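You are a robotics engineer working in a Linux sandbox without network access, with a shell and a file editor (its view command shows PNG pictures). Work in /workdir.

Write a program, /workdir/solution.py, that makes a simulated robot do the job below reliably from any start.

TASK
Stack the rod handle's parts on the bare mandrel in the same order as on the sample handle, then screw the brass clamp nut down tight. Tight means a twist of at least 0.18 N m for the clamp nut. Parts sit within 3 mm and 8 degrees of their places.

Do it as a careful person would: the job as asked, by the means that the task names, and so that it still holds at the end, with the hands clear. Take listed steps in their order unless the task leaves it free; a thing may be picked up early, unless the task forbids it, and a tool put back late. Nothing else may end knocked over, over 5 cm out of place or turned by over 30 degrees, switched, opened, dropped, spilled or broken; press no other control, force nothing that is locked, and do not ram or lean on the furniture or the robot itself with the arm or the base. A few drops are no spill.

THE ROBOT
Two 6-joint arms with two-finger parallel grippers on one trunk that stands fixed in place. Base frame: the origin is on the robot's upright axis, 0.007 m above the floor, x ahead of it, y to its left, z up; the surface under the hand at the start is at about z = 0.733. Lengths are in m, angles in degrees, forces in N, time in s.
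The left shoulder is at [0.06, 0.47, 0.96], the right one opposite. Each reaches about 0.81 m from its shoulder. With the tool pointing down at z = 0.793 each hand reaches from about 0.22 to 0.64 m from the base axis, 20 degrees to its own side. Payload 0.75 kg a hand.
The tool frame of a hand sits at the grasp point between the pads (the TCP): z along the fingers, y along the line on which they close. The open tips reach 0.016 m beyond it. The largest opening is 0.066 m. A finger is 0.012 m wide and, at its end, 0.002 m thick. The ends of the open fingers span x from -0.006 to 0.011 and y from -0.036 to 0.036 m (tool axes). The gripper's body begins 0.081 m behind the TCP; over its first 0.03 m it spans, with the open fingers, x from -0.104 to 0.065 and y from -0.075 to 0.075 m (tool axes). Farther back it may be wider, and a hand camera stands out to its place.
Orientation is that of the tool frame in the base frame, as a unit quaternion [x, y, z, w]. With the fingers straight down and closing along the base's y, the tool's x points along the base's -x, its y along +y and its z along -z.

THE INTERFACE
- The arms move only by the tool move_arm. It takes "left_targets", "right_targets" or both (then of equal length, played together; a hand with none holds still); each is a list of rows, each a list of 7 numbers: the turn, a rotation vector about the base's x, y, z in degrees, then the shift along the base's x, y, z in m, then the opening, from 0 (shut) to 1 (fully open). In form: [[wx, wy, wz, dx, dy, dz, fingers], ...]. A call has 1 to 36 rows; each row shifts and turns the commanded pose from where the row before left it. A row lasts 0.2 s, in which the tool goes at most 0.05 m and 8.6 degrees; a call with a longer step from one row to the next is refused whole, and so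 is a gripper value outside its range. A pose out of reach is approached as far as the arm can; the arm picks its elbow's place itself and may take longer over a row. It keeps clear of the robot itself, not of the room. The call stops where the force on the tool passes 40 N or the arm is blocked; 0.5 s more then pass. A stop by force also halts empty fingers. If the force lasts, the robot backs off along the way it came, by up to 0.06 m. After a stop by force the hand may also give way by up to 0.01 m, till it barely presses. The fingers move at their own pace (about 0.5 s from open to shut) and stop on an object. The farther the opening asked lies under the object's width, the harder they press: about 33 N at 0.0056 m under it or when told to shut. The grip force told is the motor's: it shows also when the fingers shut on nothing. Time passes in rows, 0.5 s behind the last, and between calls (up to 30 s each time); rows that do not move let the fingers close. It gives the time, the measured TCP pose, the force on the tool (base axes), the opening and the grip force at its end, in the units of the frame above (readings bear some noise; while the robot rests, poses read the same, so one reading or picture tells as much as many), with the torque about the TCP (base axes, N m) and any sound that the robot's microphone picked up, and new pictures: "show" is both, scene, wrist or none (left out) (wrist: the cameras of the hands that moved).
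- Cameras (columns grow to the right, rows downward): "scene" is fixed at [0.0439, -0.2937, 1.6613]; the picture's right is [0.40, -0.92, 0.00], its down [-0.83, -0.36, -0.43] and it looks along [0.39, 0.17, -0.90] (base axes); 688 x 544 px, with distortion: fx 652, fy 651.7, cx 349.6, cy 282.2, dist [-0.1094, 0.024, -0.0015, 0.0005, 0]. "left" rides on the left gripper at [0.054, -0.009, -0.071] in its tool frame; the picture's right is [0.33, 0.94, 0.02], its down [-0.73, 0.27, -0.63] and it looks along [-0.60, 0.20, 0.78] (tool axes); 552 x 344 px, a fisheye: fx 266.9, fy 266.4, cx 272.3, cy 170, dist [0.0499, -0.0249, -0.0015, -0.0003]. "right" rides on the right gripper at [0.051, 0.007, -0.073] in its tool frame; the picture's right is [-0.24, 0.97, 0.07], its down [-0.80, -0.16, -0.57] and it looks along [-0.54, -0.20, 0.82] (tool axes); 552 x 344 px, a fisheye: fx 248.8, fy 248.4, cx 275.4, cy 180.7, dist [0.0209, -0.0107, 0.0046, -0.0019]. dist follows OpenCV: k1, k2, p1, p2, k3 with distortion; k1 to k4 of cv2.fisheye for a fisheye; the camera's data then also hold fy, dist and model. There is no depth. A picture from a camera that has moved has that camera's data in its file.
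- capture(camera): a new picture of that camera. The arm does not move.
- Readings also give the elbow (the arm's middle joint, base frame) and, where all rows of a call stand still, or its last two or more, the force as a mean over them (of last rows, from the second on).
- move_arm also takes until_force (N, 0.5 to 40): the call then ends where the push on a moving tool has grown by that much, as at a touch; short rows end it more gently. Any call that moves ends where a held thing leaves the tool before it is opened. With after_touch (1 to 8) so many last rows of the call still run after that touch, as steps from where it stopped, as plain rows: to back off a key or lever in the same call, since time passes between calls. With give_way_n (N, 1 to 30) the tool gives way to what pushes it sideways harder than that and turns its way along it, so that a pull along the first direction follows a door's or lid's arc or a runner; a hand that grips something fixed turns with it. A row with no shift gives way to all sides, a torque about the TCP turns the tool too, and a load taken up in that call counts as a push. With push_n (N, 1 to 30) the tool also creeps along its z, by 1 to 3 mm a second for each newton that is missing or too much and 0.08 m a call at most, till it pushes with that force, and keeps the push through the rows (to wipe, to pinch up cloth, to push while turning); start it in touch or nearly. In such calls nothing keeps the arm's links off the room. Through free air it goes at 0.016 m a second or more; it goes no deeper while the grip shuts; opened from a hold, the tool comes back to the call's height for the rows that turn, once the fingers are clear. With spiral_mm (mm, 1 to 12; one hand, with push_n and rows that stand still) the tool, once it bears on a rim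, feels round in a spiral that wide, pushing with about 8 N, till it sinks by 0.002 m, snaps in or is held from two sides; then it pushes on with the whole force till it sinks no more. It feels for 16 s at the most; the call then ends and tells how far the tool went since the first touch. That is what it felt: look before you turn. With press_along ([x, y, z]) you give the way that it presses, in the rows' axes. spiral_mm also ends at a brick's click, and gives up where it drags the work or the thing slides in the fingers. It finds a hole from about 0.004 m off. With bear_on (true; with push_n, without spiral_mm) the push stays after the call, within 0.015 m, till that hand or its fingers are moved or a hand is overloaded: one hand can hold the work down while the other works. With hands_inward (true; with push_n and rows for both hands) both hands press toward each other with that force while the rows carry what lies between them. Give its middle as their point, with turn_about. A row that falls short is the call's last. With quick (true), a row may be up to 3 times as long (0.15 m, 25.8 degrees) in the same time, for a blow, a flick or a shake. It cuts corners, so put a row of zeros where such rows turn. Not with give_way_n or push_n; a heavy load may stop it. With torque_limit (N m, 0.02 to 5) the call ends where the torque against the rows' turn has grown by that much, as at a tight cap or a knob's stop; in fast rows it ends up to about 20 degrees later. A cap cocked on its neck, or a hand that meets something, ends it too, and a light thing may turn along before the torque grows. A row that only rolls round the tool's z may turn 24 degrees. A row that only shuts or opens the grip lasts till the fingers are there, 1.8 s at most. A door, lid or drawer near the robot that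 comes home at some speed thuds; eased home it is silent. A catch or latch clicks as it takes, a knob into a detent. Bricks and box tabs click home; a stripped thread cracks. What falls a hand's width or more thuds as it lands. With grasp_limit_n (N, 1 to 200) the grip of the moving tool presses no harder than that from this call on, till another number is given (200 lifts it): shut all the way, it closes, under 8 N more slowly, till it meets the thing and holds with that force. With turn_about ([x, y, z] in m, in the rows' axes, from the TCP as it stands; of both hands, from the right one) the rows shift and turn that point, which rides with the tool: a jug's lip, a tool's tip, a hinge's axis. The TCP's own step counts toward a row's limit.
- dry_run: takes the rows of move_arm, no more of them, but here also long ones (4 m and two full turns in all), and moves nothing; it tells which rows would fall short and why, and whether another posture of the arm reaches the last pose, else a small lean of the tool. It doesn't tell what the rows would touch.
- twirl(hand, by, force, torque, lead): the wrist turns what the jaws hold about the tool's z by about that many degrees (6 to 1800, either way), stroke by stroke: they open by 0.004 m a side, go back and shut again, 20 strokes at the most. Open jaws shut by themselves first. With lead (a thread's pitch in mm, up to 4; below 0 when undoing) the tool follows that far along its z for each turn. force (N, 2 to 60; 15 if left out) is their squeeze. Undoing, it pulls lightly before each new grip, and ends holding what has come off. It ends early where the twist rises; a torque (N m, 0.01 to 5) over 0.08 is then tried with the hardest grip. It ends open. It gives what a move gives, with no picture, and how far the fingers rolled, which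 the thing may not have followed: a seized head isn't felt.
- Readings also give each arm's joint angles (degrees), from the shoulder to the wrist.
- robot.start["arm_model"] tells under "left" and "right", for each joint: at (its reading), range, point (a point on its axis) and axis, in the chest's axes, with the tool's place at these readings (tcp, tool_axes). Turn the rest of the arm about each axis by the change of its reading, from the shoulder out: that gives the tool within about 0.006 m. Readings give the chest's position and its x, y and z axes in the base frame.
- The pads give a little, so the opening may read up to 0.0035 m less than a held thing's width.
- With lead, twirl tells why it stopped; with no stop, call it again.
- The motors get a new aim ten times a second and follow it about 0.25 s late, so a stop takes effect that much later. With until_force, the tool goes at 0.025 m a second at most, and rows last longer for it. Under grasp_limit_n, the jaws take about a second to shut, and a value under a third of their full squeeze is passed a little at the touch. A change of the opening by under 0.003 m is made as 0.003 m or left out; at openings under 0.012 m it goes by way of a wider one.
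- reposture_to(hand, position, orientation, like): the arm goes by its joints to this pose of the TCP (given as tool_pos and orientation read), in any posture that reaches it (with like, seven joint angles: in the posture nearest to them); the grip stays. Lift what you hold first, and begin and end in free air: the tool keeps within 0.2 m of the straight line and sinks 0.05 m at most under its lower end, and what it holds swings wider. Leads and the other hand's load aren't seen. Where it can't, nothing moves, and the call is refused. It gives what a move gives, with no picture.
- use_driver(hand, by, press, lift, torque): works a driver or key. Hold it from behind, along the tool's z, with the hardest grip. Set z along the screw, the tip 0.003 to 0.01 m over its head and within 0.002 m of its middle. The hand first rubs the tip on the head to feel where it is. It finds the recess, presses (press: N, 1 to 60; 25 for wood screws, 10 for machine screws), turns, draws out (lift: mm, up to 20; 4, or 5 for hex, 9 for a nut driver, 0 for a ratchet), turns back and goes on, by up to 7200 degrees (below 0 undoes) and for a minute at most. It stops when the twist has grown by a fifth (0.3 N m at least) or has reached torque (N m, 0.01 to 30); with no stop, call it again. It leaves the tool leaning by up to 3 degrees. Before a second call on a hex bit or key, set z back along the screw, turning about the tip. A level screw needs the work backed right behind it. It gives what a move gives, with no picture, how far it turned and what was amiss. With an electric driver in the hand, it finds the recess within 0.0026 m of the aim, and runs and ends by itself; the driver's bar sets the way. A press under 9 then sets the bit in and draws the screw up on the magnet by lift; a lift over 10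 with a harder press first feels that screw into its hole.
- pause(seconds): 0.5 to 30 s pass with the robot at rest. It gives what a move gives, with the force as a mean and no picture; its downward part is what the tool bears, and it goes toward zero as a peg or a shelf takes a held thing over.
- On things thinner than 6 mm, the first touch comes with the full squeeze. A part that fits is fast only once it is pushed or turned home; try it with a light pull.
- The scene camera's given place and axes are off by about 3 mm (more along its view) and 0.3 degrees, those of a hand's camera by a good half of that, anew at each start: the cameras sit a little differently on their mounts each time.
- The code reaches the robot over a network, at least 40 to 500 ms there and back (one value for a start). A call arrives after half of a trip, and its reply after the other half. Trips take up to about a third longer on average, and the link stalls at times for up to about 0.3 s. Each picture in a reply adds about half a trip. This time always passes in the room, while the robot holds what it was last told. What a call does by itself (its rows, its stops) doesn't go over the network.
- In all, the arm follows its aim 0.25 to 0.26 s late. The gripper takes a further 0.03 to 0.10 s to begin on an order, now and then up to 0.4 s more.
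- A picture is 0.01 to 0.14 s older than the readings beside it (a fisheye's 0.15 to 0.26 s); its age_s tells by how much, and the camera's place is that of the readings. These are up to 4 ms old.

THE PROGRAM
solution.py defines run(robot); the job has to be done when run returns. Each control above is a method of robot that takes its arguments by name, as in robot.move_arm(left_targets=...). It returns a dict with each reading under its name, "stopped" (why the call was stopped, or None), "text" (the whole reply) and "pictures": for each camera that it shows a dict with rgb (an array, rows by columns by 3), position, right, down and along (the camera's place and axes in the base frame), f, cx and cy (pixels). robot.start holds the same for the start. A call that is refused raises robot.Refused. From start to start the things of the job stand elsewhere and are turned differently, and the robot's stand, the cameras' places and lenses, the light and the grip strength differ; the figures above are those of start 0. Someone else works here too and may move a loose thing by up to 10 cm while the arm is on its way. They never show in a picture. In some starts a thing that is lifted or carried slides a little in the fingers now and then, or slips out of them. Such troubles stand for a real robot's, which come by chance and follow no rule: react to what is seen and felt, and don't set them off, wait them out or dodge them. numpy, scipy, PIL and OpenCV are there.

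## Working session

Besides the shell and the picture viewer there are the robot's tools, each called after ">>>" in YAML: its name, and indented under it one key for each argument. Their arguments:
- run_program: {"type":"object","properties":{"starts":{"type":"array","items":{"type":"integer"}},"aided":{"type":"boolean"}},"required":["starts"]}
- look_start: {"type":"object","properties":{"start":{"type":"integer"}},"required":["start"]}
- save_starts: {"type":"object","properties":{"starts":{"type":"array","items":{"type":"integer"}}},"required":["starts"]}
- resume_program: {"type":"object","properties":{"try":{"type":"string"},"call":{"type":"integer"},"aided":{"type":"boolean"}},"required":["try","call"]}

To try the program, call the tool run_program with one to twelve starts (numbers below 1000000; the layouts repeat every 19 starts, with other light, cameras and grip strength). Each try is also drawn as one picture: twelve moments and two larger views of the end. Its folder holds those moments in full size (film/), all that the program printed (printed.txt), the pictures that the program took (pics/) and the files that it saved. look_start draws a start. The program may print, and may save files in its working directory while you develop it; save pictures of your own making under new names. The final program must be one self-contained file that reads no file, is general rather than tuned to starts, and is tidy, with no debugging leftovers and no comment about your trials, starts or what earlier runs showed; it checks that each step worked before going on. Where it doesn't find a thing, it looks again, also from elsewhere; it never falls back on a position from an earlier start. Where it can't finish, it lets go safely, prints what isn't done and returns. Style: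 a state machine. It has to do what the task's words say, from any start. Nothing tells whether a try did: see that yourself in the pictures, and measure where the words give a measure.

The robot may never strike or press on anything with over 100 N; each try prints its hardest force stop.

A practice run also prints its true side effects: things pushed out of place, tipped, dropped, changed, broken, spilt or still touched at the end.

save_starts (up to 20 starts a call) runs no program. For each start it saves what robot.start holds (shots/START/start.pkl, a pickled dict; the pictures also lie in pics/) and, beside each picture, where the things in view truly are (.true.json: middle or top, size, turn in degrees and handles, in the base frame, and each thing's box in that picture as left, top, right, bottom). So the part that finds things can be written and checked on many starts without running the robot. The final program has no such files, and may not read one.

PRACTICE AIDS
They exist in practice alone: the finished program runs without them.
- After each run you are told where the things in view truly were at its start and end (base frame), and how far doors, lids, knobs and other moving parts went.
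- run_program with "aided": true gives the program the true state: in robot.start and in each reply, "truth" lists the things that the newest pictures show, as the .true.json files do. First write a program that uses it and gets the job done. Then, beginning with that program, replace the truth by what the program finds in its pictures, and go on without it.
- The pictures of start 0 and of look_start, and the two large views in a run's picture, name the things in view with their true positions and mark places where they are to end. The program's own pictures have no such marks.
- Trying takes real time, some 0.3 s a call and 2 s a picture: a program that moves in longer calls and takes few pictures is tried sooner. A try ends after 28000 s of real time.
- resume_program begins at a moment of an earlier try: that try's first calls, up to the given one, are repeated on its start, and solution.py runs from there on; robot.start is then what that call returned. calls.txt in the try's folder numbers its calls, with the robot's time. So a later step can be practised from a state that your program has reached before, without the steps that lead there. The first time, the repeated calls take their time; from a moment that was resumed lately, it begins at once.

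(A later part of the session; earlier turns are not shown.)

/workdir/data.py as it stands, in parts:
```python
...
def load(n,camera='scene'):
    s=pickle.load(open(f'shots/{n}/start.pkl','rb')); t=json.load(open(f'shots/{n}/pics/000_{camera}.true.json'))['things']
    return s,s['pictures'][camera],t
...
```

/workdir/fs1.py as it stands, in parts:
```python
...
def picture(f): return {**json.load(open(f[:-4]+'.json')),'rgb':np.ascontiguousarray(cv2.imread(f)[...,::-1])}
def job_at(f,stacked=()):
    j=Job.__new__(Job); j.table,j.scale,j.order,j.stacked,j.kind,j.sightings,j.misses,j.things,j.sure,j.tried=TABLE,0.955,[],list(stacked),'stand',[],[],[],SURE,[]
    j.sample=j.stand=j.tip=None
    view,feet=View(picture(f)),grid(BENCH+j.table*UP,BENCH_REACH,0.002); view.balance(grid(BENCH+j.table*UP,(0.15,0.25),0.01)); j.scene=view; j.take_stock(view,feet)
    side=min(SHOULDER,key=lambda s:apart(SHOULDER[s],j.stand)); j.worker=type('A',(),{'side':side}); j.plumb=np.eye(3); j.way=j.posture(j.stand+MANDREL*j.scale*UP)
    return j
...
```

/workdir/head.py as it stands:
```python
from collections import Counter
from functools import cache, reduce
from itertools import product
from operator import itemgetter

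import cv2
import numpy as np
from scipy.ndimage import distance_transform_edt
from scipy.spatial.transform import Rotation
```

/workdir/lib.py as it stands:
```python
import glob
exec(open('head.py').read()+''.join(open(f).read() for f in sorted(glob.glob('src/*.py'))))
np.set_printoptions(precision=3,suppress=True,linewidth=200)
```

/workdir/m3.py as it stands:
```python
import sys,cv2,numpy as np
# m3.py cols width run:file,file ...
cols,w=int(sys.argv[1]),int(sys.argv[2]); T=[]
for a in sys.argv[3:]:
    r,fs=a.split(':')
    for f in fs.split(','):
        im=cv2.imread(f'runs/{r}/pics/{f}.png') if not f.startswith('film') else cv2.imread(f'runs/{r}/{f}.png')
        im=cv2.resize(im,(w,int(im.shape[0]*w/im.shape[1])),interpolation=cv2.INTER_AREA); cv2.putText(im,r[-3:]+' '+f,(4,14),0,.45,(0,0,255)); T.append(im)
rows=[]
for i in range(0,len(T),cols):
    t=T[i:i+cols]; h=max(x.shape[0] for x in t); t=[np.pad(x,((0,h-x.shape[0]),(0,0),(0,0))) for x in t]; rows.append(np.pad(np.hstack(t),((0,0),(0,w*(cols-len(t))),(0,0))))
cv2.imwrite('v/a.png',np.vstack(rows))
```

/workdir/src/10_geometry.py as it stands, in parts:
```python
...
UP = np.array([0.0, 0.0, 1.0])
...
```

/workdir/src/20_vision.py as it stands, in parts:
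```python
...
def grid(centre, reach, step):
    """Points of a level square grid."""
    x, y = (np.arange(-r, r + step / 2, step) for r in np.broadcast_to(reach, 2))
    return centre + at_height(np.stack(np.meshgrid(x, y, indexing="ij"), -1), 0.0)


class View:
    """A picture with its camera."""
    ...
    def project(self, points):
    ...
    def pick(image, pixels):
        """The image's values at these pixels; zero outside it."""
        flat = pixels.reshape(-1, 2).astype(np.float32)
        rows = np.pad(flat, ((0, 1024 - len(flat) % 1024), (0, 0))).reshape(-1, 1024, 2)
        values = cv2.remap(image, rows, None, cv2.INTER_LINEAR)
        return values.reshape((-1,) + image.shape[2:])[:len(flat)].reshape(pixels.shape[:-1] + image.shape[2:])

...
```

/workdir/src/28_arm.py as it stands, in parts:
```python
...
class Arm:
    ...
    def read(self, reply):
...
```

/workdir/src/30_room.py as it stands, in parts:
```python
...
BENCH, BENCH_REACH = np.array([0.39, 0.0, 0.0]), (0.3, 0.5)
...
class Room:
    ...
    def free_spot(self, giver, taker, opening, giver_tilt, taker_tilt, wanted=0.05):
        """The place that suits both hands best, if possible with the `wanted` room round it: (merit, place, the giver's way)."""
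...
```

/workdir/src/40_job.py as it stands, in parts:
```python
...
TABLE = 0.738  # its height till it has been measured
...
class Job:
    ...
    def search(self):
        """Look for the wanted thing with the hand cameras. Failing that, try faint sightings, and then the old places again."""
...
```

View /workdir/v/a.png

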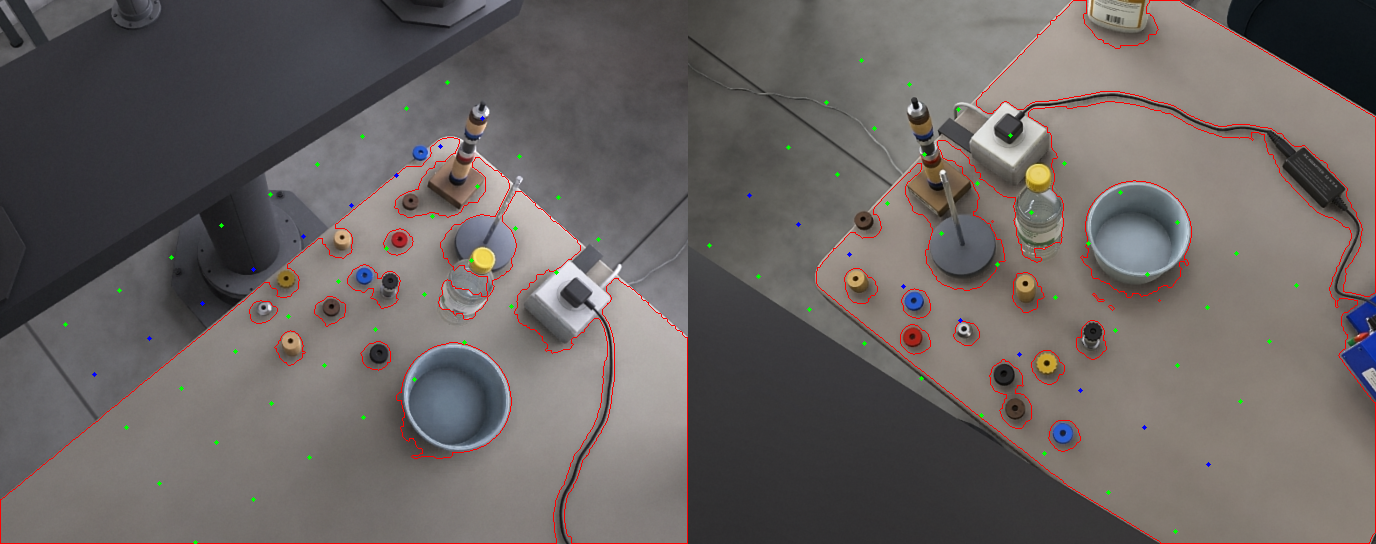

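```bash
cd /workdir && cat > tb2.py <<'E'
from fs1 import *
import lib,fs1
for f in ['runs/049_start120/pics/021_scene.png']:
  for t in (.730,.734,.738,.741,.744,.748):
    fs1.TABLE=t
    j=job_at(f); print(t,j.scene.bare.sum(),j.way,[ (round(float(m),3),s[:2].round(3)) for m,s,w in [j.room.free_spot('right','left',0.044,t_,j.way[1]) for t_ in(20,30)]])
E
export OMP_NUM_THREADS=1; python tb2.py
```

```text
0.73 203587 (np.float64(-28.39581983806655), 0) [(0.031, array([0.258, 0.1  ])), (0.033, array([0.258, 0.136]))]
0.734 144823 (np.float64(-28.532980711359848), 0) [(0.017, array([0.378, 0.004])), (0.012, array([0.342, 0.136]))]
0.738 144823 (np.float64(-28.67061292312451), 0) [(0.016, array([0.378, 0.004])), (0.01, array([0.354, 0.136]))]
0.741 203587 (np.float64(-28.776400691942506), 0) [(0.039, array([0.258, 0.112])), (0.037, array([0.258, 0.136]))]
0.744 144823 (np.float64(-28.878499146508304), 0) [(0.014, array([0.354, 0.1  ])), (0.008, array([0.354, 0.112]))]
0.748 144823 (np.float64(-29.01063931013547), 0) [(0.015, array([0.354, 0.112])), (0.007, array([0.354, 0.124]))]
```

```bash
cd /workdir && cat > tb3.py <<'E'
from fs1 import *
import re
fs={}
for f in sorted(glob.glob('runs/0[2-4]*/pics/004_scene.png')): fs[int(re.search(r'start(\d+)',f)[1])]=f
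print(len(fs))
for s,f in sorted(fs.items()):
    self=View(picture(f)); table_points=grid(BENCH+TABLE*UP,(0.15,0.25),0.01)
    r, g, b = np.moveaxis(np.log(cv2.GaussianBlur(self.rgb, (0, 0), 0.8) + 12), -1, 0)
    tones = np.stack([(r + g + b) / 3, r - g, b - g], -1)
    seen = self.pick(cv2.blur(tones, (3, 3)), self.project(table_points)).reshape(-1, 3)
    seen = seen[seen[:, 0] > np.percentile(seen[seen[:, 0] > 0, 0], 90) - 0.35]
    seen = seen[::len(seen) // 600 + 1]
    alike = np.linalg.norm(seen[:, None, 1:] - seen[:, 1:], axis=-1) < 0.03
    tones = tones - np.median(seen[alike[alike.sum(1).argmax()]], 0)
    slope = np.hypot(*np.gradient(cv2.GaussianBlur(tones, (0, 0), 0.8), axis=(0, 1))).max(-1)
    plain = (slope < 0.022) & (np.hypot(tones[..., 1], tones[..., 2]) < 0.11) & (tones[..., 0] > -0.7)
    count, regions = cv2.connectedComponents(cv2.erode(plain.astype(np.uint8), None), connectivity=4)
    size = np.bincount(regions.ravel())
    light, red, blue = (np.bincount(regions.ravel(), tones[..., i].ravel()) / size for i in range(3))
    ch=np.hypot(red,blue)
    ids=[i for i in np.argsort(-size) if i and size[i]>2500 and light[i]>-0.4 and ch[i]<0.07]
    if len(ids)>1 or size[ids[0]]>190000: print(s,' | '.join(f'{size[i]//1000}k {light[i]:.2f} {ch[i]:.3f}' for i in ids[:5]))
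E
export OMP_NUM_THREADS=1; python tb3.py
```

```text
70
0 105k -0.00 0.004 | 30k 0.11 0.005
2 114k -0.00 0.004 | 23k 0.09 0.031
3 73k 0.02 0.001 | 20k 0.24 0.026 | 3k 0.17 0.011
4 103k 0.03 0.004 | 18k 0.15 0.021
5 123k 0.01 0.001 | 11k 0.15 0.019
6 73k 0.03 0.010 | 22k 0.09 0.034
7 101k -0.05 0.004 | 6k -0.15 0.069 | 6k 0.25 0.017 | 2k -0.27 0.043 | 2k 0.15 0.008
8 104k 0.00 0.001 | 24k 0.15 0.023
9 79k 0.02 0.002 | 31k -0.19 0.032 | 30k 0.11 0.016
11 78k -0.02 0.005 | 4k 0.13 0.019
12 112k 0.03 0.001 | 20k 0.14 0.009
13 78k -0.00 0.002 | 23k 0.09 0.016 | 9k -0.39 0.070
14 62k -0.02 0.005 | 11k 0.06 0.015 | 5k 0.24 0.041
15 119k 0.00 0.012 | 26k 0.15 0.007
16 68k -0.05 0.002 | 22k 0.09 0.019 | 5k 0.20 0.030
17 105k 0.03 0.002 | 27k 0.10 0.015
18 107k 0.02 0.002 | 20k 0.16 0.021
19 67k -0.02 0.005 | 26k 0.11 0.011
20 91k -0.07 0.003 | 41k 0.02 0.013
23 122k 0.02 0.002 | 17k 0.18 0.017 | 8k -0.38 0.052
24 102k 0.02 0.001 | 10k 0.18 0.020
26 101k -0.00 0.005 | 26k 0.16 0.017
27 117k 0.02 0.004 | 10k 0.24 0.036
29 73k 0.01 0.001 | 33k 0.14 0.018
33 96k 0.00 0.010 | 28k 0.19 0.020
38 128k 0.02 0.002 | 29k 0.14 0.006
41 33k 0.03 0.012 | 10k 0.14 0.044
44 130k 0.03 0.008 | 23k 0.10 0.042
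47 101k 0.01 0.008 | 4k 0.20 0.065
49 77k -0.02 0.005 | 4k 0.13 0.019
53 105k -0.01 0.010 | 25k 0.14 0.008 | 8k 0.06 0.005
54 128k -0.01 0.009 | 35k 0.14 0.010
55 124k 0.00 0.007 | 16k 0.17 0.020
57 119k -0.05 0.010 | 27k 0.15 0.018
58 139k 0.02 0.004 | 41k -0.36 0.069 | 16k 0.14 0.010
59 149k 0.02 0.002 | 18k 0.17 0.017
61 94k 0.03 0.002 | 11k 0.12 0.021 | 8k -0.35 0.035 | 5k -0.37 0.052
63 123k 0.01 0.002 | 7k 0.23 0.026
64 98k 0.02 0.030 | 9k -0.31 0.056
68 47k -0.01 0.001 | 19k 0.12 0.011 | 3k 0.09 0.004
71 78k 0.01 0.001 | 34k 0.17 0.014
73 62k 0.02 0.004 | 12k 0.11 0.009 | 7k -0.15 0.060 | 3k -0.31 0.050
74 117k 0.03 0.001 | 5k 0.14 0.011 | 3k -0.27 0.033
100 111k -0.01 0.003 | 10k -0.40 0.043 | 8k 0.13 0.024
101 82k 0.02 0.004 | 37k 0.09 0.020
102 90k -0.01 0.001 | 13k 0.19 0.067 | 4k -0.34 0.048
103 134k 0.00 0.005 | 3k 0.29 0.028
104 81k 0.04 0.008 | 19k 0.18 0.055
105 150k 0.02 0.001 | 25k 0.11 0.011
107 114k 0.00 0.003 | 23k 0.10 0.018
108 115k 0.02 0.001 | 28k 0.10 0.009
109 114k -0.00 0.001 | 12k 0.22 0.055 | 3k 0.08 0.015
110 108k -0.00 0.007 | 26k 0.15 0.020
111 127k 0.01 0.000 | 32k -0.08 0.061 | 29k 0.13 0.010 | 29k -0.26 0.056
112 118k 0.03 0.003 | 14k 0.17 0.023
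113 110k -0.02 0.002 | 12k -0.32 0.067 | 6k -0.39 0.052 | 3k 0.21 0.017 | 2k 0.11 0.004
114 66k 0.01 0.013 | 7k 0.12 0.069
115 129k -0.02 0.002 | 8k 0.15 0.025
116 112k 0.01 0.031 | 26k -0.28 0.033
117 84k 0.00 0.002 | 19k 0.07 0.010 | 2k 0.13 0.031
118 110k 0.01 0.007 | 11k 0.15 0.050
119 92k 0.03 0.001 | 24k 0.11 0.016
120 113k -0.05 0.003 | 55k -0.30 0.049 | 21k 0.09 0.011 | 12k -0.28 0.059 | 8k -0.26 0.062
121 87k 0.04 0.000 | 28k 0.13 0.014
```

```bash
cd /workdir; ls runs/049_start117/pics/*.png | xargs -n1 basename | sed 's/.png//' | sort -n | tail -112 | sed 's/_left/L/;s/_right/R/;s/_scene/S/' | tr '\n' ' '
```

```text
832S 836S 837L 840S 841L 844S 845L 846L 860L 861L 863L 878L 882S 883L 884L 885L 886L 896L 912L 913L 915L 922L 923L 932L 933L 941L 942L 953L 954L 961L 962L 968L 969L 976L 977L 984L 985L 996L 997L 1013L 1015L 1017S 1018L 1020L 1021L 1022L 1024L 1033L 1041L 1045L 1053L 1058L 1062L 1063L 1064L 1069L 1073L 1074L 1079L 1083L 1087L 1088L 1089L 1093L 1094L 1098L 1103L 1104L 1108L 1110L 1114L 1115L 1116L 1120L 1121L 1122L 1126L 1130L 1147L 1153L 1157L 1158L 1159L 1163L 1169L 1177L 1184S 1185L 1188S 1189L 1192S 1193L 1196S 1197L 1200S 1201L 1204S 1205L 1208S 1209L 1212S 1213L 1216S 1217L 1220S 1221L 1224S 1225L 1228S 1229L 1232S 1233L 
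```

```bash
cd /workdir && tail -14 runs/049_start117/calls.txt | tr '\n' ';'; cat > solution.py <<'E'
def run(robot):
    print(robot.start["text"][:1500])
E
python - <<'E'
import pickle,glob,collections
n=0
for f in sorted(glob.glob('/workdir/runs/04*/notes.txt')+glob.glob('/workdir/runs/03*/notes.txt')):
    c=open(f).read().count('out of reach')
    if c: print(f,c)
E
```

```text
1166 2043.5 s move_arm;1167 2047.1 s move_arm;1168 2047.2 s capture;1169 2051.5 s move_arm;1170 2052.5 s move_arm;1171 2056.1 s move_arm;1172 2056.2 s capture;1173 2060.5 s move_arm;1174 2061.5 s move_arm;1175 2065.1 s move_arm;1176 2065.3 s capture;1177 2069.9 s move_arm;1178 2070.8 s move_arm;1179 2074.4 s move_arm;/workdir/runs/034_start14/notes.txt 1
/workdir/runs/034_start17/notes.txt 8
/workdir/runs/036_start19/notes.txt 1
/workdir/runs/038_start38/notes.txt 1
/workdir/runs/041_start19/notes.txt 1
/workdir/runs/042_start19/notes.txt 1
/workdir/runs/044_start41/notes.txt 2
/workdir/runs/044_start61/notes.txt 1
```

>>> resume_program:
  try: "049_start117"
  call: 1177
  aided: true

```text
start 117: the program ran to its end; ended at 2070 s after 0 calls; force stops 0; side effects: none; picture: runs/050_start117/film.png
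truly, at the start (base frame, m): mandrel stand middle [0.326, 0.091, 0.861], turned -179.0 degrees; butt ring middle [0.322, 0.218, 0.756], turned 141.0 degrees; trim ring middle [0.227, 0.274, 0.753], turned 33.0 degrees; long cork grip middle [0.401, -0.023, 0.771], turned 21.0 degrees; burl ring middle [0.299, -0.044, 0.755], turned 168.0 degrees; trim ring middle [0.332, 0.011, 0.753], turned 10.0 degrees; rod reel seat middle [0.357, -0.065, 0.777], turned -52.0 degrees; trim ring middle [0.229, 0.105, 0.753], turned 64.0 degrees; short cork grip middle [0.22, -0.026, 0.761], turned -18.0 degrees; burl ring middle [0.355, -0.178, 0.755], turned -120.0 degrees; winding check middle [0.241, 0.193, 0.754], turned 10.0 degrees; clamp nut middle [0.291, -0.097, 0.756], turned 14.0 degrees; lid middle [0.514, 0.112, 0.959], turned -112.0 degrees; sample rod handle middle [0.408, 0.226, 0.863], turned -102.0 degrees; water bottle middle [0.514, 0.112, 0.856], turned -112.0 degrees; spooler plug middle [0.526, 0.206, 0.811], turned -91.0 degrees
truly, at the end (base frame, m): mandrel stand middle [0.36, 0.084, 0.861], turned 99.0 degrees; butt ring middle [0.36, 0.084, 0.776], turned 147.0 degrees; trim ring middle [0.36, 0.084, 0.786], turned 63.0 degrees; long cork grip middle [0.36, 0.084, 0.812], turned -117.0 degrees; burl ring middle [0.36, 0.084, 0.84], turned 113.0 degrees; trim ring middle [0.361, 0.084, 0.849], turned -60.0 degrees; rod reel seat middle [0.361, 0.084, 0.881], turned -160.0 degrees; trim ring middle [0.361, 0.084, 0.912], turned 111.0 degrees; short cork grip middle [0.36, 0.084, 0.928], turned 17.0 degrees; burl ring middle [0.36, 0.084, 0.945], turned 178.0 degrees; winding check middle [0.36, 0.084, 0.956], turned -156.0 degrees; clamp nut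 middle [0.36, 0.084, 0.967], turned 145.0 degrees; lid middle [0.514, 0.112, 0.959], turned -112.0 degrees; water bottle middle [0.514, 0.112, 0.856], turned -112.0 degrees; sample rod handle middle [0.408, 0.226, 0.863], turned -102.0 degrees; take-up spool middle [0.485, -0.562, 0.833], turned -21.0 degrees
truly, parts that move: power switch turns from -12 (shut) to 12 (open) degrees: 12 at the start, 12 to 12 on the way, 12 at the end; motor shaft turns from 0 (shut) to 360 (open) degrees: -0 at the start, -0 to -0 on the way, -0 at the end; jog button slides from 0 (shut) to 4 (open) mm: -0 at the start, -0 to -0 on the way, -0 at the end
time_s: 2069.9
left_tool_pos: [0.3612, 0.0831, 1.1167]
left_orientation: [0.425, 0.905, -0.014, -0.004]
left_force: [-3.2, 4.8, -3.7]
left_moment: [-0.07, -0.07, 0.06]
left_grip_width: 0.0464
left_finger_force: 0.0
left_joint angles: [51.4, 40.0, 0.0, 16.6, 2.0, 123.1, 2.1]
left_elbow: [0.2092, 0.2839, 1.1509]
left hand out of reach, approached as far as the arm can: row 15 (row 15: joint 5 at its end (1 is at the shoulder); short by 0.012 m and 1.0 degrees)
right_tool_pos: [0.2401, -0.5376, 1.0729]
right_orientation: [-0.001, 1.0, 0.012, -0.014]
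right_force: [0.8, -0.3, 1.7]
right_moment: [0.02, 0.11, 0.01]
right_grip_width: 0.0428
right_finger_force: 0.0
right_joint angles: [-21.3, -30.3, 0.0, 115.8, 0.7, 96.5, -21.3]
right_elbow: [-0.0329, -0.4341, 1.249]
left joints allow a turn about the tool's z of: [170.0, -170.0]
chest position: [0.0001, -0.0, 0.9601]
chest axes: [[1.0, 0.0, 0.0], [0.0, 1.0, 0.0], [0.0, 0.0, 1.0]]
```

```bash
cd /workdir && cp final_v2.py solution.py && cat > cp1.py <<'E'
import glob,json,os,sys,numpy as np
from scipy.spatial.transform import Rotation as R
d,side,a,b=sys.argv[1],sys.argv[2],int(sys.argv[3]),int(sys.argv[4])
def cam(f):
    j=json.load(open(f)); return np.array(j['position']),np.array([j['right'],j['down'],j['along']]).T
p0,A0=cam(f'runs/{d}/pics/000_{side}.json'); D=np.diag([-1,1,-1.]); M=D.T@A0
out=[]
for f in sorted(glob.glob(f'runs/{d}/pics/*.json'),key=lambda f:int(os.path.basename(f).split('_')[0])):
    i=int(os.path.basename(f).split('_')[0])
    if not a<=i<=b: continue
    if 'scene' in f: out.append('\n'); continue
    if side not in f: continue
    p,A=cam(f); T=A@M.T; tip=p+T@np.array([-.052,0,.088])
    out.append(f'{i}:{tip[0]*1000:.0f},{tip[1]*1000:.0f},{tip[2]*1000:.0f}/{np.degrees(np.arccos(-T[2,2])):.0f}')
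print(' '.join(out))
E
python cp1.py 049_start117 left 0 60; python cp1.py 049_start117 left 640 925;  python cp1.py 049_start117 left 1013 1200
```

```text
0:345,83,957/0 
 
 5:338,89,1017/4 7:318,76,1017/4 8:357,105,1015/4 9:320,80,1025/6 12:319,79,972/4 
 16:336,269,944/28 18:330,260,924/32 
 
 29:324,231,871/3 31:311,227,789/3 44:316,222,750/3

 674:316,-26,866/3 675:304,-38,782/3 686:309,-36,746/4 687:309,-36,746/4 689:322,79,1020/5 702:322,76,960/3 704:322,79,1020/5 
 707:263,193,871/5 708:252,183,786/5 729:250,182,752/6 730:249,182,751/5 732:329,66,1051/1 738:322,76,974/3 739:329,63,1050/7 750:322,76,974/4 751:330,64,1050/8 757:321,78,973/4 758:331,64,1049/8 771:322,78,961/5 773:330,65,1048/8 
 
 805:307,43,1103/2 
 809:297,67,1104/4 
 813:324,15,1103/7 
 
 821:328,6,1104/11 
 825:316,32,1102/3 
 829:294,75,1102/6 
 
 837:302,53,1101/3 
 841:316,26,1103/4 
 845:334,-44,878/6 846:322,-32,794/7 860:324,-37,749/7 861:326,-39,749/7 863:330,-51,1056/15 878:305,196,750/3 
 883:319,187,901/5 884:298,209,805/5 885:313,188,898/5 886:300,205,793/5 896:300,198,749/1 912:305,197,749/2 913:304,197,750/2 915:331,67,1051/8 922:318,83,973/5 923:330,66,1049/8
1013:320,79,966/3 1015:330,68,1049/5 
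 1018:328,67,1051/5 1020:317,104,979/11 1021:336,84,965/10 1022:319,82,963/9 1024:336,78,986/11 1033:337,77,966/10 1041:338,76,970/10 1045:339,77,975/11 1053:339,76,968/10 1058:340,76,969/10 1062:341,76,968/11 1063:341,77,968/10 1064:343,77,970/11 1069:345,77,970/11 1073:345,78,970/11 1074:346,77,971/11 1079:347,77,968/11 1083:348,77,965/11 1087:350,77,968/11 1088:353,76,968/11 1089:352,78,967/11 1093:351,80,968/11 1094:352,78,968/11 1098:352,77,970/12 1103:353,74,968/12 1104:355,76,967/12 1108:356,78,964/11 1110:356,77,967/12 1114:356,76,965/12 1115:358,76,966/12 1116:360,76,967/12 1120:361,75,967/12 1121:363,76,967/12 1122:365,75,969/13 1126:365,76,965/12 1130:365,79,960/12 1147:365,77,963/12 1153:366,76,964/12 1157:366,76,964/12 1158:367,76,966/12 1159:368,73,967/13 1163:369,76,967/13 1169:366,71,960/13 1177:367,69,964/13 
 1185:355,72,1102/2 
 1189:358,74,1103/2 
 1193:358,74,1102/2 
 1197:357,72,1101/2 
```

```bash
cd /workdir && cat > tx1.py <<'E'
import pickle,glob,re,collections
C=collections.Counter(); ex={}
for f in sorted(glob.glob('runs/0[34]*/log.pkl')):
    try: L=pickle.load(open(f,'rb'))
    except Exception: continue
    for i,(n,k,o) in enumerate(L):
        for l in o.get('text','').split('\n'):
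            if re.match(r'(left_|right_|chest|time_s|(left|right) joints allow|truth)',l): continue
            key=re.sub(r'-?[\d.]+','#',l).replace('right','left')[:150]; C[key]+=1; ex.setdefault(key,(f[5:17],i))
for k,c in C.most_common(40): print(c,ex[k],k)
E
time python tx1.py
```

```text
1352 ('030_start1/l', 0) taken
673 ('034_start14/', 36) stops so far: #, the hardest at # N
113 ('034_start11/', 168) heard: thud
48 ('031_start2/l', 104) stopped in row # (left hand): the torque grew by the amount asked; the commanded pose is now the measured one
28 ('034_start15/', 374) the left forearm leant on something, up to # N
13 ('034_start12/', 989) stopped in row # (left hand): the held thing left the tool; the commanded pose is now the measured one
12 ('034_start14/', 36) stopped in row # (left hand): the force on the tool passed its limit at # N (the readings are from after the stop); the commanded pose is now the meas
12 ('034_start14/', 102) left hand out of reach, approached as far as the arm can: row # (row #: the arm is stretched; short by # m and # degrees)
4 ('038_start37/', 112) the left wrist leant on something, up to # N
2 ('042_start19/', 7) left hand out of reach, approached as far as the arm can: row # (row #: joint # at its end (# is at the shoulder); short by # m and # degrees)
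2 ('044_start41/', 79) left hand out of reach, approached as far as the arm can: row # (row #: the arm would meet the robot's body; short by # m and # degrees)
real	0m6.831s
user	0m5.993s
sys	0m0.833s
```

```bash
cd /workdir && cat > tx2.py <<'E'
import pickle,glob,re,collections
for f in sorted(glob.glob('runs/0[34]*/log.pkl')):
    try: L=pickle.load(open(f,'rb'))
    except Exception: continue
    ev=[]
    for i,(n,k,o) in enumerate(L):
        for m in re.finditer(r'the (\w+) (\w+) leant on something, up to (\d+) N',o.get('text','')):
            ev.append(f"{i}:{m[1][0]} {m[2]} {m[3]}N {[round(x,2) for x in o[m[1]+'_tool_pos']]}")
    if ev: print(f[5:17],len(ev),' | '.join(ev[:1]+ev[-1:]))
E
python tx2.py; sed -n '660,700p' runs/049_start117/calls.txt | awk '{printf "%s:%s%s ",$1,$2,($4=="capture"?"C":"")}'; python m3.py 3 500 049_start117:707_left,708_left,729_left,730_left,732_left,738_left
```

```text
034_start15/ 2 374:r forearm 9N [0.37, -0.01, 0.77] | 375:r forearm 9N [0.37, -0.01, 0.77]
038_start37/ 1 112:l wrist 5N [0.24, -0.05, 0.88] | 112:l wrist 5N [0.24, -0.05, 0.88]
040_start37/ 3 219:l wrist 11N [0.23, -0.04, 0.82] | 223:l wrist 5N [0.24, 0.54, 1.08]
044_start59/ 16 122:r forearm 8N [0.37, 0.08, 0.77] | 137:r forearm 20N [0.36, 0.07, 0.77]
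044_start61/ 10 766:l forearm 4N [0.45, 0.14, 0.75] | 775:l forearm 5N [0.45, 0.14, 0.81]
660:1118.6 661:1119.7 662:1120.7 663:1121.8 664:1122.9 665:1123.9 666:1125.0 667:1126.1 668:1127.1 669:1128.2 670:1129.2 671:1130.3 672:1131.4 673:1132.4 674:1133.5 675:1134.5 676:1135.6 677:1136.7 678:1137.8 679:1139.1 680:1140.7 681:1142.2 682:1148.1 683:1150.1 684:1151.4 685:1152.5 686:1153.6 687:1154.6 688:1155.9 689:1158.6 690:1160.5 691:1161.6 692:1162.7 693:1163.7 694:1164.8 695:1165.8 696:1167.1 697:1168.1 698:1169.2 699:1170.4 700:1173.3 
```

View /workdir/v/a.png

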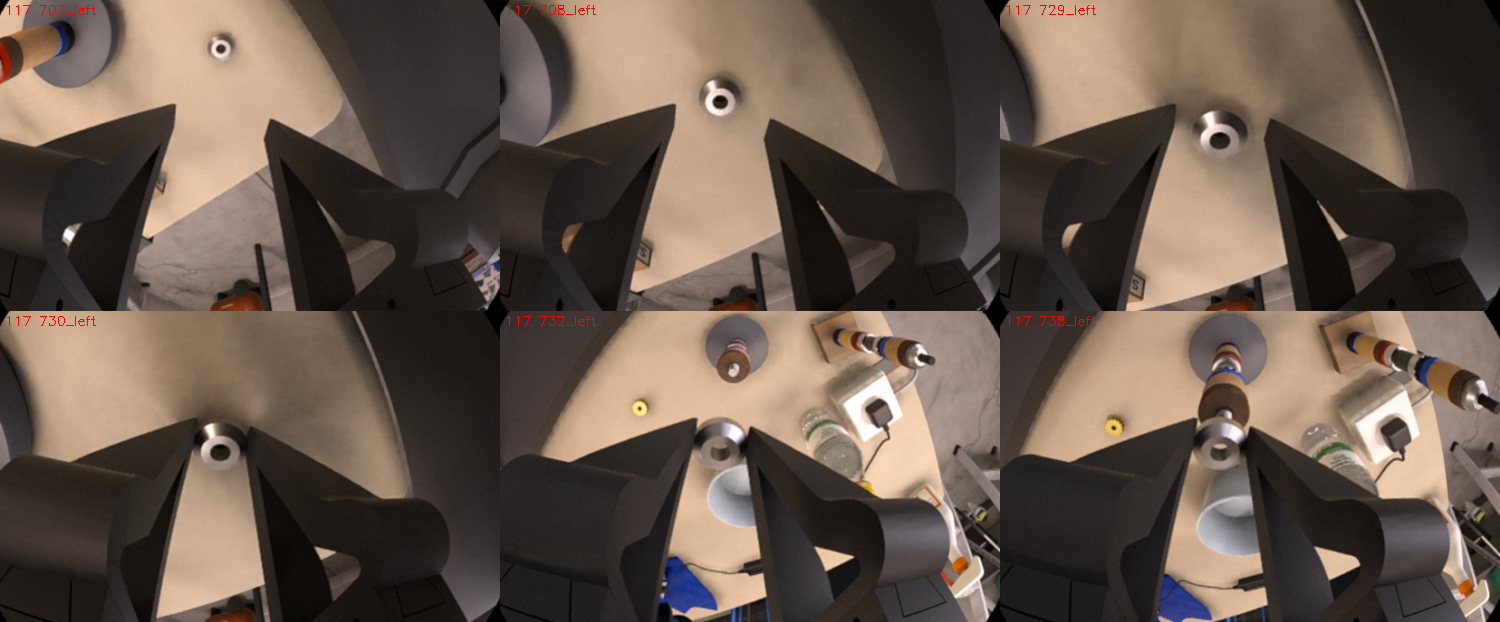

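```bash
cd /workdir && awk '{if($4=="capture")c++; p=$1+c; if(p>=705&&p<=739) printf "%s(%s):%.1f%s ",$1,p,$2-t,($4=="capture"?"C":""); t=$2}' runs/049_start117/calls.txt; cat > tx3.py <<'E'
import pickle,glob,re,numpy as np
# command minus reading, summed from the rows: look for jumps that come without a stop
for f in sorted(glob.glob('runs/04*/log.pkl')):
    L=pickle.load(open(f,'rb'))
    if L[0][2].get('time_s',0)>0: continue
    for s in('left','right'):
        aim=np.array(L[0][2][s+'_tool_pos']); offs=[]; stop=False
        for i,(n,k,o) in enumerate(L):
            if s+'_targets' in k:
                aim=aim+np.array(k[s+'_targets'])[:,3:6].sum(0)
                if o['stopped'] or 'out of reach' in o['text']: break
                p=np.array(o[s+'_tool_pos'])
                if abs(p[1])>.52: offs.append((i,(aim-p)*1000))
        if len(offs)>2:
            a=np.array([o for _,o in offs]); d=np.linalg.norm(a-a[0],axis=1)
            print(f[5:16].replace('_start',':'),s[0],round(d.max(),1),end=' | ')
E
python tx3.py
```

```text
685(705):1.1 686(706):1.1 687(707):1.0 688(708):1.3 689(709):2.7 690(710):1.9 691(711):1.1 692(712):1.1 693(713):1.0 694(714):1.1 695(715):1.0 696(716):1.3 697(717):1.0 698(718):1.1 699(719):1.2 700(720):2.9 701(721):2.0 702(722):1.0 703(723):1.1 704(724):1.1 705(725):1.0 706(726):1.3 707(727):2.7 708(728):1.9 709(729):1.2 710(730):1.0 711(731):1.1 712(732):1.1 713(733):1.0 714(734):1.1 715(735):1.0 716(736):1.1 717(737):1.0 718(738):1.1 719(739):1.1 043:41 l 4.0 | 043:41 r 3.3 | 043:44 l 8.3 | 043:44 r 4.5 | 043:47 l 8.1 | 043:47 r 7.9 | 043:49 l 10.3 | 043:49 r 3.7 | 043:50 l 6.7 | 043:50 r 7.6 | 043:53 l 5.4 | 043:53 r 9.0 | 043:54 l 7.0 | 043:54 r 4.1 | 043:55 l 4.8 | 043:55 r 2.4 | 044:41 l 5.5 | 044:41 r 4.5 | 044:47 l 7.9 | 044:47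 r 4.8 | 044:49 l 3.6 | 044:49 r 3.0 | 044:58 l 3.2 | 044:58 r 6.3 | 044:59 l 4.9 | 044:59 r 8.0 | 044:61 l 6.2 | 046:10 l 4.1 | 048:10 l 6.8 | 048:10 r 6.2 | 048:57 r 9.3 | 048:63 l 5.6 | 048:63 r 5.1 | 048:64 l 6.0 | 048:64 r 4.0 | 048:68 l 4.7 | 048:68 r 4.1 | 048:71 l 9.0 | 048:71 r 4.9 | 048:73 l 9.4 | 048:73 r 5.3 | 048:74 l 4.3 | 048:74 r 3.5 | 
```

```bash
cd /workdir && cat > solution.py <<'E'
def run(robot):
    def show(o): print(" | ".join(l for l in o["text"].split("\n") if not l.startswith(("right","chest","time","left_elb","left_mom","left_ori"))))
    show(robot.start)
    show(robot.move_arm(left_targets=[[0,0,0,0,0,0.025,0]]*4+[[0]*7]*2))
E
```

```text
(no output)
```

>>> resume_program:
  try: "049_start117"
  call: 680
  aided: true

```text
start 117: the program ran to its end; ended at 1143 s after 1 calls; force stops 0; side effects: rh check is still touched; picture: runs/051_start117/film.png
truly, at the start (base frame, m): mandrel stand middle [0.326, 0.091, 0.861], turned -179.0 degrees; butt ring middle [0.322, 0.218, 0.756], turned 141.0 degrees; trim ring middle [0.227, 0.274, 0.753], turned 33.0 degrees; long cork grip middle [0.401, -0.023, 0.771], turned 21.0 degrees; burl ring middle [0.299, -0.044, 0.755], turned 168.0 degrees; trim ring middle [0.332, 0.011, 0.753], turned 10.0 degrees; rod reel seat middle [0.357, -0.065, 0.777], turned -52.0 degrees; trim ring middle [0.229, 0.105, 0.753], turned 64.0 degrees; short cork grip middle [0.22, -0.026, 0.761], turned -18.0 degrees; burl ring middle [0.355, -0.178, 0.755], turned -120.0 degrees; winding check middle [0.241, 0.193, 0.754], turned 10.0 degrees; clamp nut middle [0.291, -0.097, 0.756], turned 14.0 degrees; lid middle [0.514, 0.112, 0.959], turned -112.0 degrees; sample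 rod handle middle [0.408, 0.226, 0.863], turned -102.0 degrees; water bottle middle [0.514, 0.112, 0.856], turned -112.0 degrees; spooler plug middle [0.526, 0.206, 0.811], turned -91.0 degrees
truly, at the end (base frame, m): mandrel stand middle [0.326, 0.091, 0.861], turned -179.0 degrees; butt ring middle [0.326, 0.091, 0.776], turned -131.0 degrees; trim ring middle [0.326, 0.091, 0.786], turned 145.0 degrees; long cork grip middle [0.326, 0.091, 0.812], turned -34.0 degrees; burl ring middle [0.326, 0.091, 0.84], turned -164.0 degrees; trim ring middle [0.326, 0.091, 0.849], turned 27.0 degrees; rod reel seat middle [0.326, 0.091, 0.88], turned -74.0 degrees; trim ring middle [0.326, 0.091, 0.912], turned -164.0 degrees; short cork grip middle [0.326, 0.091, 0.927], turned 96.0 degrees; burl ring middle [0.326, 0.091, 0.945], turned -105.0 degrees; winding check middle [0.237, 0.194, 0.847], turned 9.0 degrees; clamp nut middle [0.291, -0.097, 0.756], turned 14.0 degrees; sample rod handle middle [0.408, 0.226, 0.863], turned -102.0 degrees; water bottle middle [0.514, 0.112, 0.856], turned -112.0 degrees; spooler plug middle [0.526, 0.206, 0.811], turned -91.0 degrees; lid middle [0.514, 0.112, 0.959], turned -112.0 degrees
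truly, parts that move: power switch turns from -12 (shut) to 12 (open) degrees: 12 at the start, 12 to 12 on the way, 12 at the end; motor shaft turns from 0 (shut) to 360 (open) degrees: -0 at the start, -0 to -0 on the way, -0 at the end; jog button slides from 0 (shut) to 4 (open) mm: -0 at the start, -0 to -0 on the way, -0 at the end
left_tool_pos: [0.2378, 0.1883, 0.7654] | left_force: [-0.5, 1.1, -1.0] | left_mean force: [-0.23, 0.65, -0.2] | left_grip_width: 0.0208 | left_finger_force: 26.6 | left_joint angles: [60.6, 22.0, 0.0, 125.0, -8.7, 32.8, 103.4] | left joints allow a turn about the tool's z of: [280.0, -70.0]
left_tool_pos: [0.2376, 0.1897, 0.8584] | left_force: [-0.6, 0.5, -4.1] | left_mean force: [-0.53, -0.04, -4.09] | left_grip_width: 0.0208 | left_finger_force: 27.1 | left_joint angles: [60.6, 8.2, 0.0, 121.3, -6.3, 51.1, 99.9] | left joints allow a turn about the tool's z of: [270.0, -70.0]
```

```bash
cd /workdir && cat > solution.py <<'E'
def run(robot):
    def show(o): print(o["left_tool_pos"][2], o["left_force"], o.get("stopped"), [l for l in o["text"].split("\n") if not l.startswith(("right","chest","time","left_","left joints"))])
    show(robot.start)
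    for i in range(9):
        show(robot.move_arm(left_targets=[[0,0,0,0,0,-0.002,0.6],[0]*6+[0.6]]))
E
```

```text
(no output)
```

>>> resume_program:
  try: "049_start117"
  call: 674
  aided: true

```text
start 117: the program ran to its end; ended at 1143 s after 9 calls; force stops 0; side effects: none; picture: runs/052_start117/film.png
truly, at the start (base frame, m): mandrel stand middle [0.326, 0.091, 0.861], turned -179.0 degrees; butt ring middle [0.322, 0.218, 0.756], turned 141.0 degrees; trim ring middle [0.227, 0.274, 0.753], turned 33.0 degrees; long cork grip middle [0.401, -0.023, 0.771], turned 21.0 degrees; burl ring middle [0.299, -0.044, 0.755], turned 168.0 degrees; trim ring middle [0.332, 0.011, 0.753], turned 10.0 degrees; rod reel seat middle [0.357, -0.065, 0.777], turned -52.0 degrees; trim ring middle [0.229, 0.105, 0.753], turned 64.0 degrees; short cork grip middle [0.22, -0.026, 0.761], turned -18.0 degrees; burl ring middle [0.355, -0.178, 0.755], turned -120.0 degrees; winding check middle [0.241, 0.193, 0.754], turned 10.0 degrees; clamp nut middle [0.291, -0.097, 0.756], turned 14.0 degrees; lid middle [0.514, 0.112, 0.959], turned -112.0 degrees; sample rod handle middle [0.408, 0.226, 0.863], turned -102.0 degrees; water bottle middle [0.514, 0.112, 0.856], turned -112.0 degrees; spooler plug middle [0.526, 0.206, 0.811], turned -91.0 degrees
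truly, at the end (base frame, m): mandrel stand middle [0.326, 0.091, 0.861], turned -179.0 degrees; butt ring middle [0.326, 0.091, 0.776], turned -131.0 degrees; trim ring middle [0.326, 0.091, 0.786], turned 145.0 degrees; long cork grip middle [0.326, 0.091, 0.812], turned -34.0 degrees; burl ring middle [0.326, 0.091, 0.84], turned -164.0 degrees; trim ring middle [0.326, 0.091, 0.849], turned 27.0 degrees; rod reel seat middle [0.326, 0.091, 0.88], turned -74.0 degrees; trim ring middle [0.326, 0.091, 0.912], turned -164.0 degrees; short cork grip middle [0.326, 0.091, 0.927], turned 96.0 degrees; burl ring middle [0.326, 0.091, 0.945], turned -105.0 degrees; winding check middle [0.241, 0.193, 0.754], turned 10.0 degrees; clamp nut middle [0.291, -0.097, 0.756], turned 14.0 degrees; sample rod handle middle [0.408, 0.226, 0.863], turned -102.0 degrees; spooler plug middle [0.526, 0.206, 0.811], turned -91.0 degrees; water bottle middle [0.514, 0.112, 0.856], turned -112.0 degrees; lid middle [0.514, 0.112, 0.959], turned -112.0 degrees
truly, parts that move: power switch turns from -12 (shut) to 12 (open) degrees: 12 at the start, 12 to 12 on the way, 12 at the end; motor shaft turns from 0 (shut) to 360 (open) degrees: -0 at the start, -0 to -0 on the way, -0 at the end; jog button slides from 0 (shut) to 4 (open) mm: -0 at the start, -0 to -0 on the way, -0 at the end
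0.7654 [1.0, -0.8, 1.6] None []
0.764 [-0.2, 0.9, 1.8] None []
0.764 [-0.8, 0.4, 1.7] None []
0.764 [-0.1, 0.6, 1.4] None []
0.764 [-0.1, 1.1, 1.6] None []
0.764 [-0.6, 0.4, 0.9] None []
0.764 [0.6, 1.2, 1.7] None []
0.764 [-1.1, 1.0, 1.2] None []
0.764 [-0.2, 1.0, 1.3] None []
0.764 [-0.2, 1.2, 1.2] None []
```

```bash
cd /workdir && cp final_v2.py solution.py; python cp1.py 049_start114 left 0 2000 | grep -v '^ *$' | cut -c1-200;  python cp1.py 049_start114 right 0 60 | grep -v '^ *$' | cut -c1-200
```

```text
0:354,55,956/nan 
 5:235,130,1068/1 
 20:356,135,935/26 22:354,142,914/29 
 399:263,99,851/21 
 404:234,130,1071/1 405:417,104,1070/1 406:362,252,1065/2 407:222,314,1070/1 
 416:380,58,867/9 417:384,63,866/11 
 422:383,60,862/11 423:395,57,863/12 
 428:383,62,862/11 
 433:421,110,1062/1 
 439:421,112,1061/1 
 443:420,112,1063/1 444:362,257,1055/3 445:236,134,1063/2 446:451,40,854/9 
 451:418,112,1062/1 452:412,22,853/2 
 457:422,113,1066/1 461:234,133,1066/2 465:359,264,1063/2 469:218,323,1065/2 
 476:361,89,823/30 
 490:419,112,1063/1 495:361,261,1064/2 496:252,132,857/10 497:256,125,780/10 498:258,129,858/10 499:256,124,765/10 508:256,122,734/10 526:257,123,735/11 527:257,123,735/11 546:280,4,734/10 
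 0:367,-189,1011/nan 
 9:402,-19,1011/10 11:425,-37,1007/10 12:381,-3,1007/10 13:400,-25,1014/10 16:403,-26,964/7 
 26:387,-184,862/6 
 33:375,-219,865/11 
 40:353,-255,1071/5 42:411,-108,1071/4 43:420,-240,862/13 
 50:352,-254,1068/5 52:412,-106,1069/4 53:231,-127,1062/6 54:219,-204,850/25 56:218,-185,789/26/workdir/cp1.py:14: RuntimeWarning: invalid value encountered in arccos
  out.append(f'{i}:{tip[0]*1000:.0f},{tip[1]*1000:.0f},{tip[2]*1000:.0f}/{np.degrees(np.arccos(-T[2,2])):.0f}')
/workdir/cp1.py:14: RuntimeWarning: invalid value encountered in arccos
  out.append(f'{i}:{tip[0]*1000:.0f},{tip[1]*1000:.0f},{tip[2]*1000:.0f}/{np.degrees(np.arccos(-T[2,2])):.0f}')
```

```bash
cd /workdir && ls runs/049_start114/pics/*.png | xargs -n1 basename | sed 's/.png//' | sort -n | awk -F_ '$1>=390&&$1<=432' | tr '\n' ' '; python m3.py 3 500 049_start114:004_scene,398_scene,399_left,416_left,417_left,423_left
```

```text
394_right 396_right 398_scene 399_left 403_scene 404_left 405_left 406_left 407_left 409_right 410_right 411_right 412_right 415_scene 416_left 417_left 421_scene 422_left 423_left 427_scene 428_left 432_scene 
```

View /workdir/v/a.png

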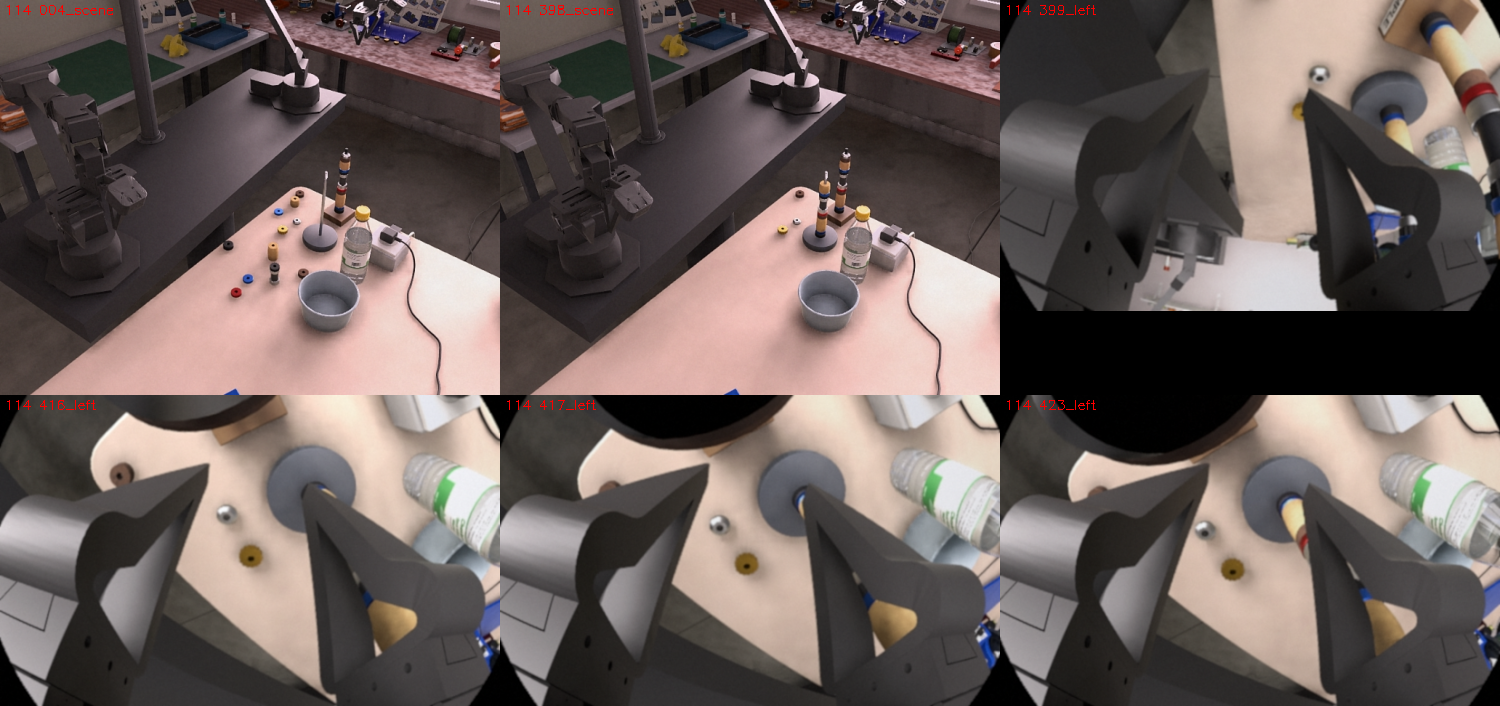

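```bash
cd /workdir && cat > fv1.py <<'E'
import glob,json,re,os,numpy as np
D=np.diag([-1,1,-1.]); rows={}
for f in sorted(glob.glob('runs/0[2-4]*/pics/004_scene.json')):
    d=os.path.dirname(f); s=int(re.search(r'start(\d+)',f)[1])
    fs=[x for x in sorted(glob.glob(d+'/00[5-9]_*.json')) if 'scene' not in x]
    if not fs: continue
    side='left' if 'left' in fs[-1] else 'right'
    j=json.load(open(f'{d}/000_{side}.json')); a=np.array(j['along']); edge=np.degrees(np.arctan2(a[0],-a[2])-j['cy']/j['f']/1.015)
    t=''
    n=d[:-4]+'notes.txt'
    if os.path.exists(n):
        m=re.search(r'\d+ tip \[.*?\] scale .*?\] \[(.*?)\]',open(n).read()); t=m[1].split()[-1] if m else ''
    if t or s not in rows: rows[s]=(edge,t)
e=np.array([r[0] for r in rows.values()]); print(np.percentile(e,[0,10,50,90,100]).round(1))
print(' '.join(f'{s}:{e:.0f}/{t}' for s,(e,t) in sorted(rows.items()) if t not in('0.',) or e>4))
E
python fv1.py; cat runs/04[348]*/notes.txt | grep -E "^[0-9]+ [a-z ]+ (left|right) \[" | awk '{g=$NF; n++; if(g<0.004)a++; if(g<0)b++; if(g<-0.004)c++; if(g<-0.012)d++} END{print n,a,b,c,d}'; grep -E "^[0-9]+ [a-z ]+ (left|right) \[" runs/04[348]*/notes.txt runs/03[68]*/notes.txt | awk '$NF<0&&$NF>=-0.012' | tr -s ' ' | cut -c6-100 | sed 's/.notes.txt//' | head -24
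```

```text
[-11.1  -7.1  -2.8   2.7   5.1]
0:-8/9. 1:-11/21. 5:-4/2. 7:-7/14. 9:5/0. 11:-7/8. 17:-4/8. 19:1/9. 20:-4/21. 24:-5/2. 26:-4/14. 38:3/10. 41:4/0. 49:3/9. 55:-6/8. 57:1/9. 58:-7/21. 64:-9/14. 68:-2/8. 74:-3/8. 100:3/1. 101:-1/ 102:-6/ 103:-4/ 104:5/ 105:-7/ 106:-4/ 107:-4/ 108:-2/ 109:-5/ 110:1/ 111:1/ 112:-3/ 113:-2/ 114:-5/ 115:-2/ 116:-4/ 117:-3/ 118:-2/ 119:2/ 120:4/ 121:1/
423 22 18 13 7
043_start41:57 butt ring right [421.1 -21.6] [-3. 10.] -0.009 -0.002
043_start41:63 butt ring left [518.6 175.7] [ 81. -30.] -0.038 -0.002
043_start41:94 butt ring left [565.8 163.9] [ 71. -30.] -0.046 -0.005
043_start41:145 butt ring left [176.1 106.2] [-180. 30.] -0.027 -0.01
044_start41:274 long cork left [455.2 92.3] [-110. -10.] -0.019 -0.002
044_start47:543 short cork left [511.4 156.2] [-185. 0.] -0.019 -0.008
044_start59:818 burl ring left [409.1 124.2] [39. 30.] -0.019 -0.006
044_start61:754 burl ring left [448.8 142. ] [-112. -20.] -0.022 -0.001
048_start71:47 butt ring left [490. 122.2] [-9. 30.] -0.035 -0.005
048_start73:1030 clamp nut left [507. 166.9] [ 38. -20.] -0.041 -0.001
048_start73:1039 clamp nut left [513. 69.3] [-23. 20.] -0.039 -0.008
036_start14:37 butt ring left [492.4 118.7] [-9. 30.] -0.023 -0.006
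036_start14:58 butt ring left [471.3 141.2] [ 15. -20.] -0.02 -0.005
036_start33:15 butt ring left [491. 119.2] [-9. 30.] -0.024 -0.002
038_start37:494 long cork left [352.7 171. ] [86. 10.] -0.006 -0.001
038_start37:657 long cork left [352.8 171.2] [-94. -10.] -0.028 -0.005
```

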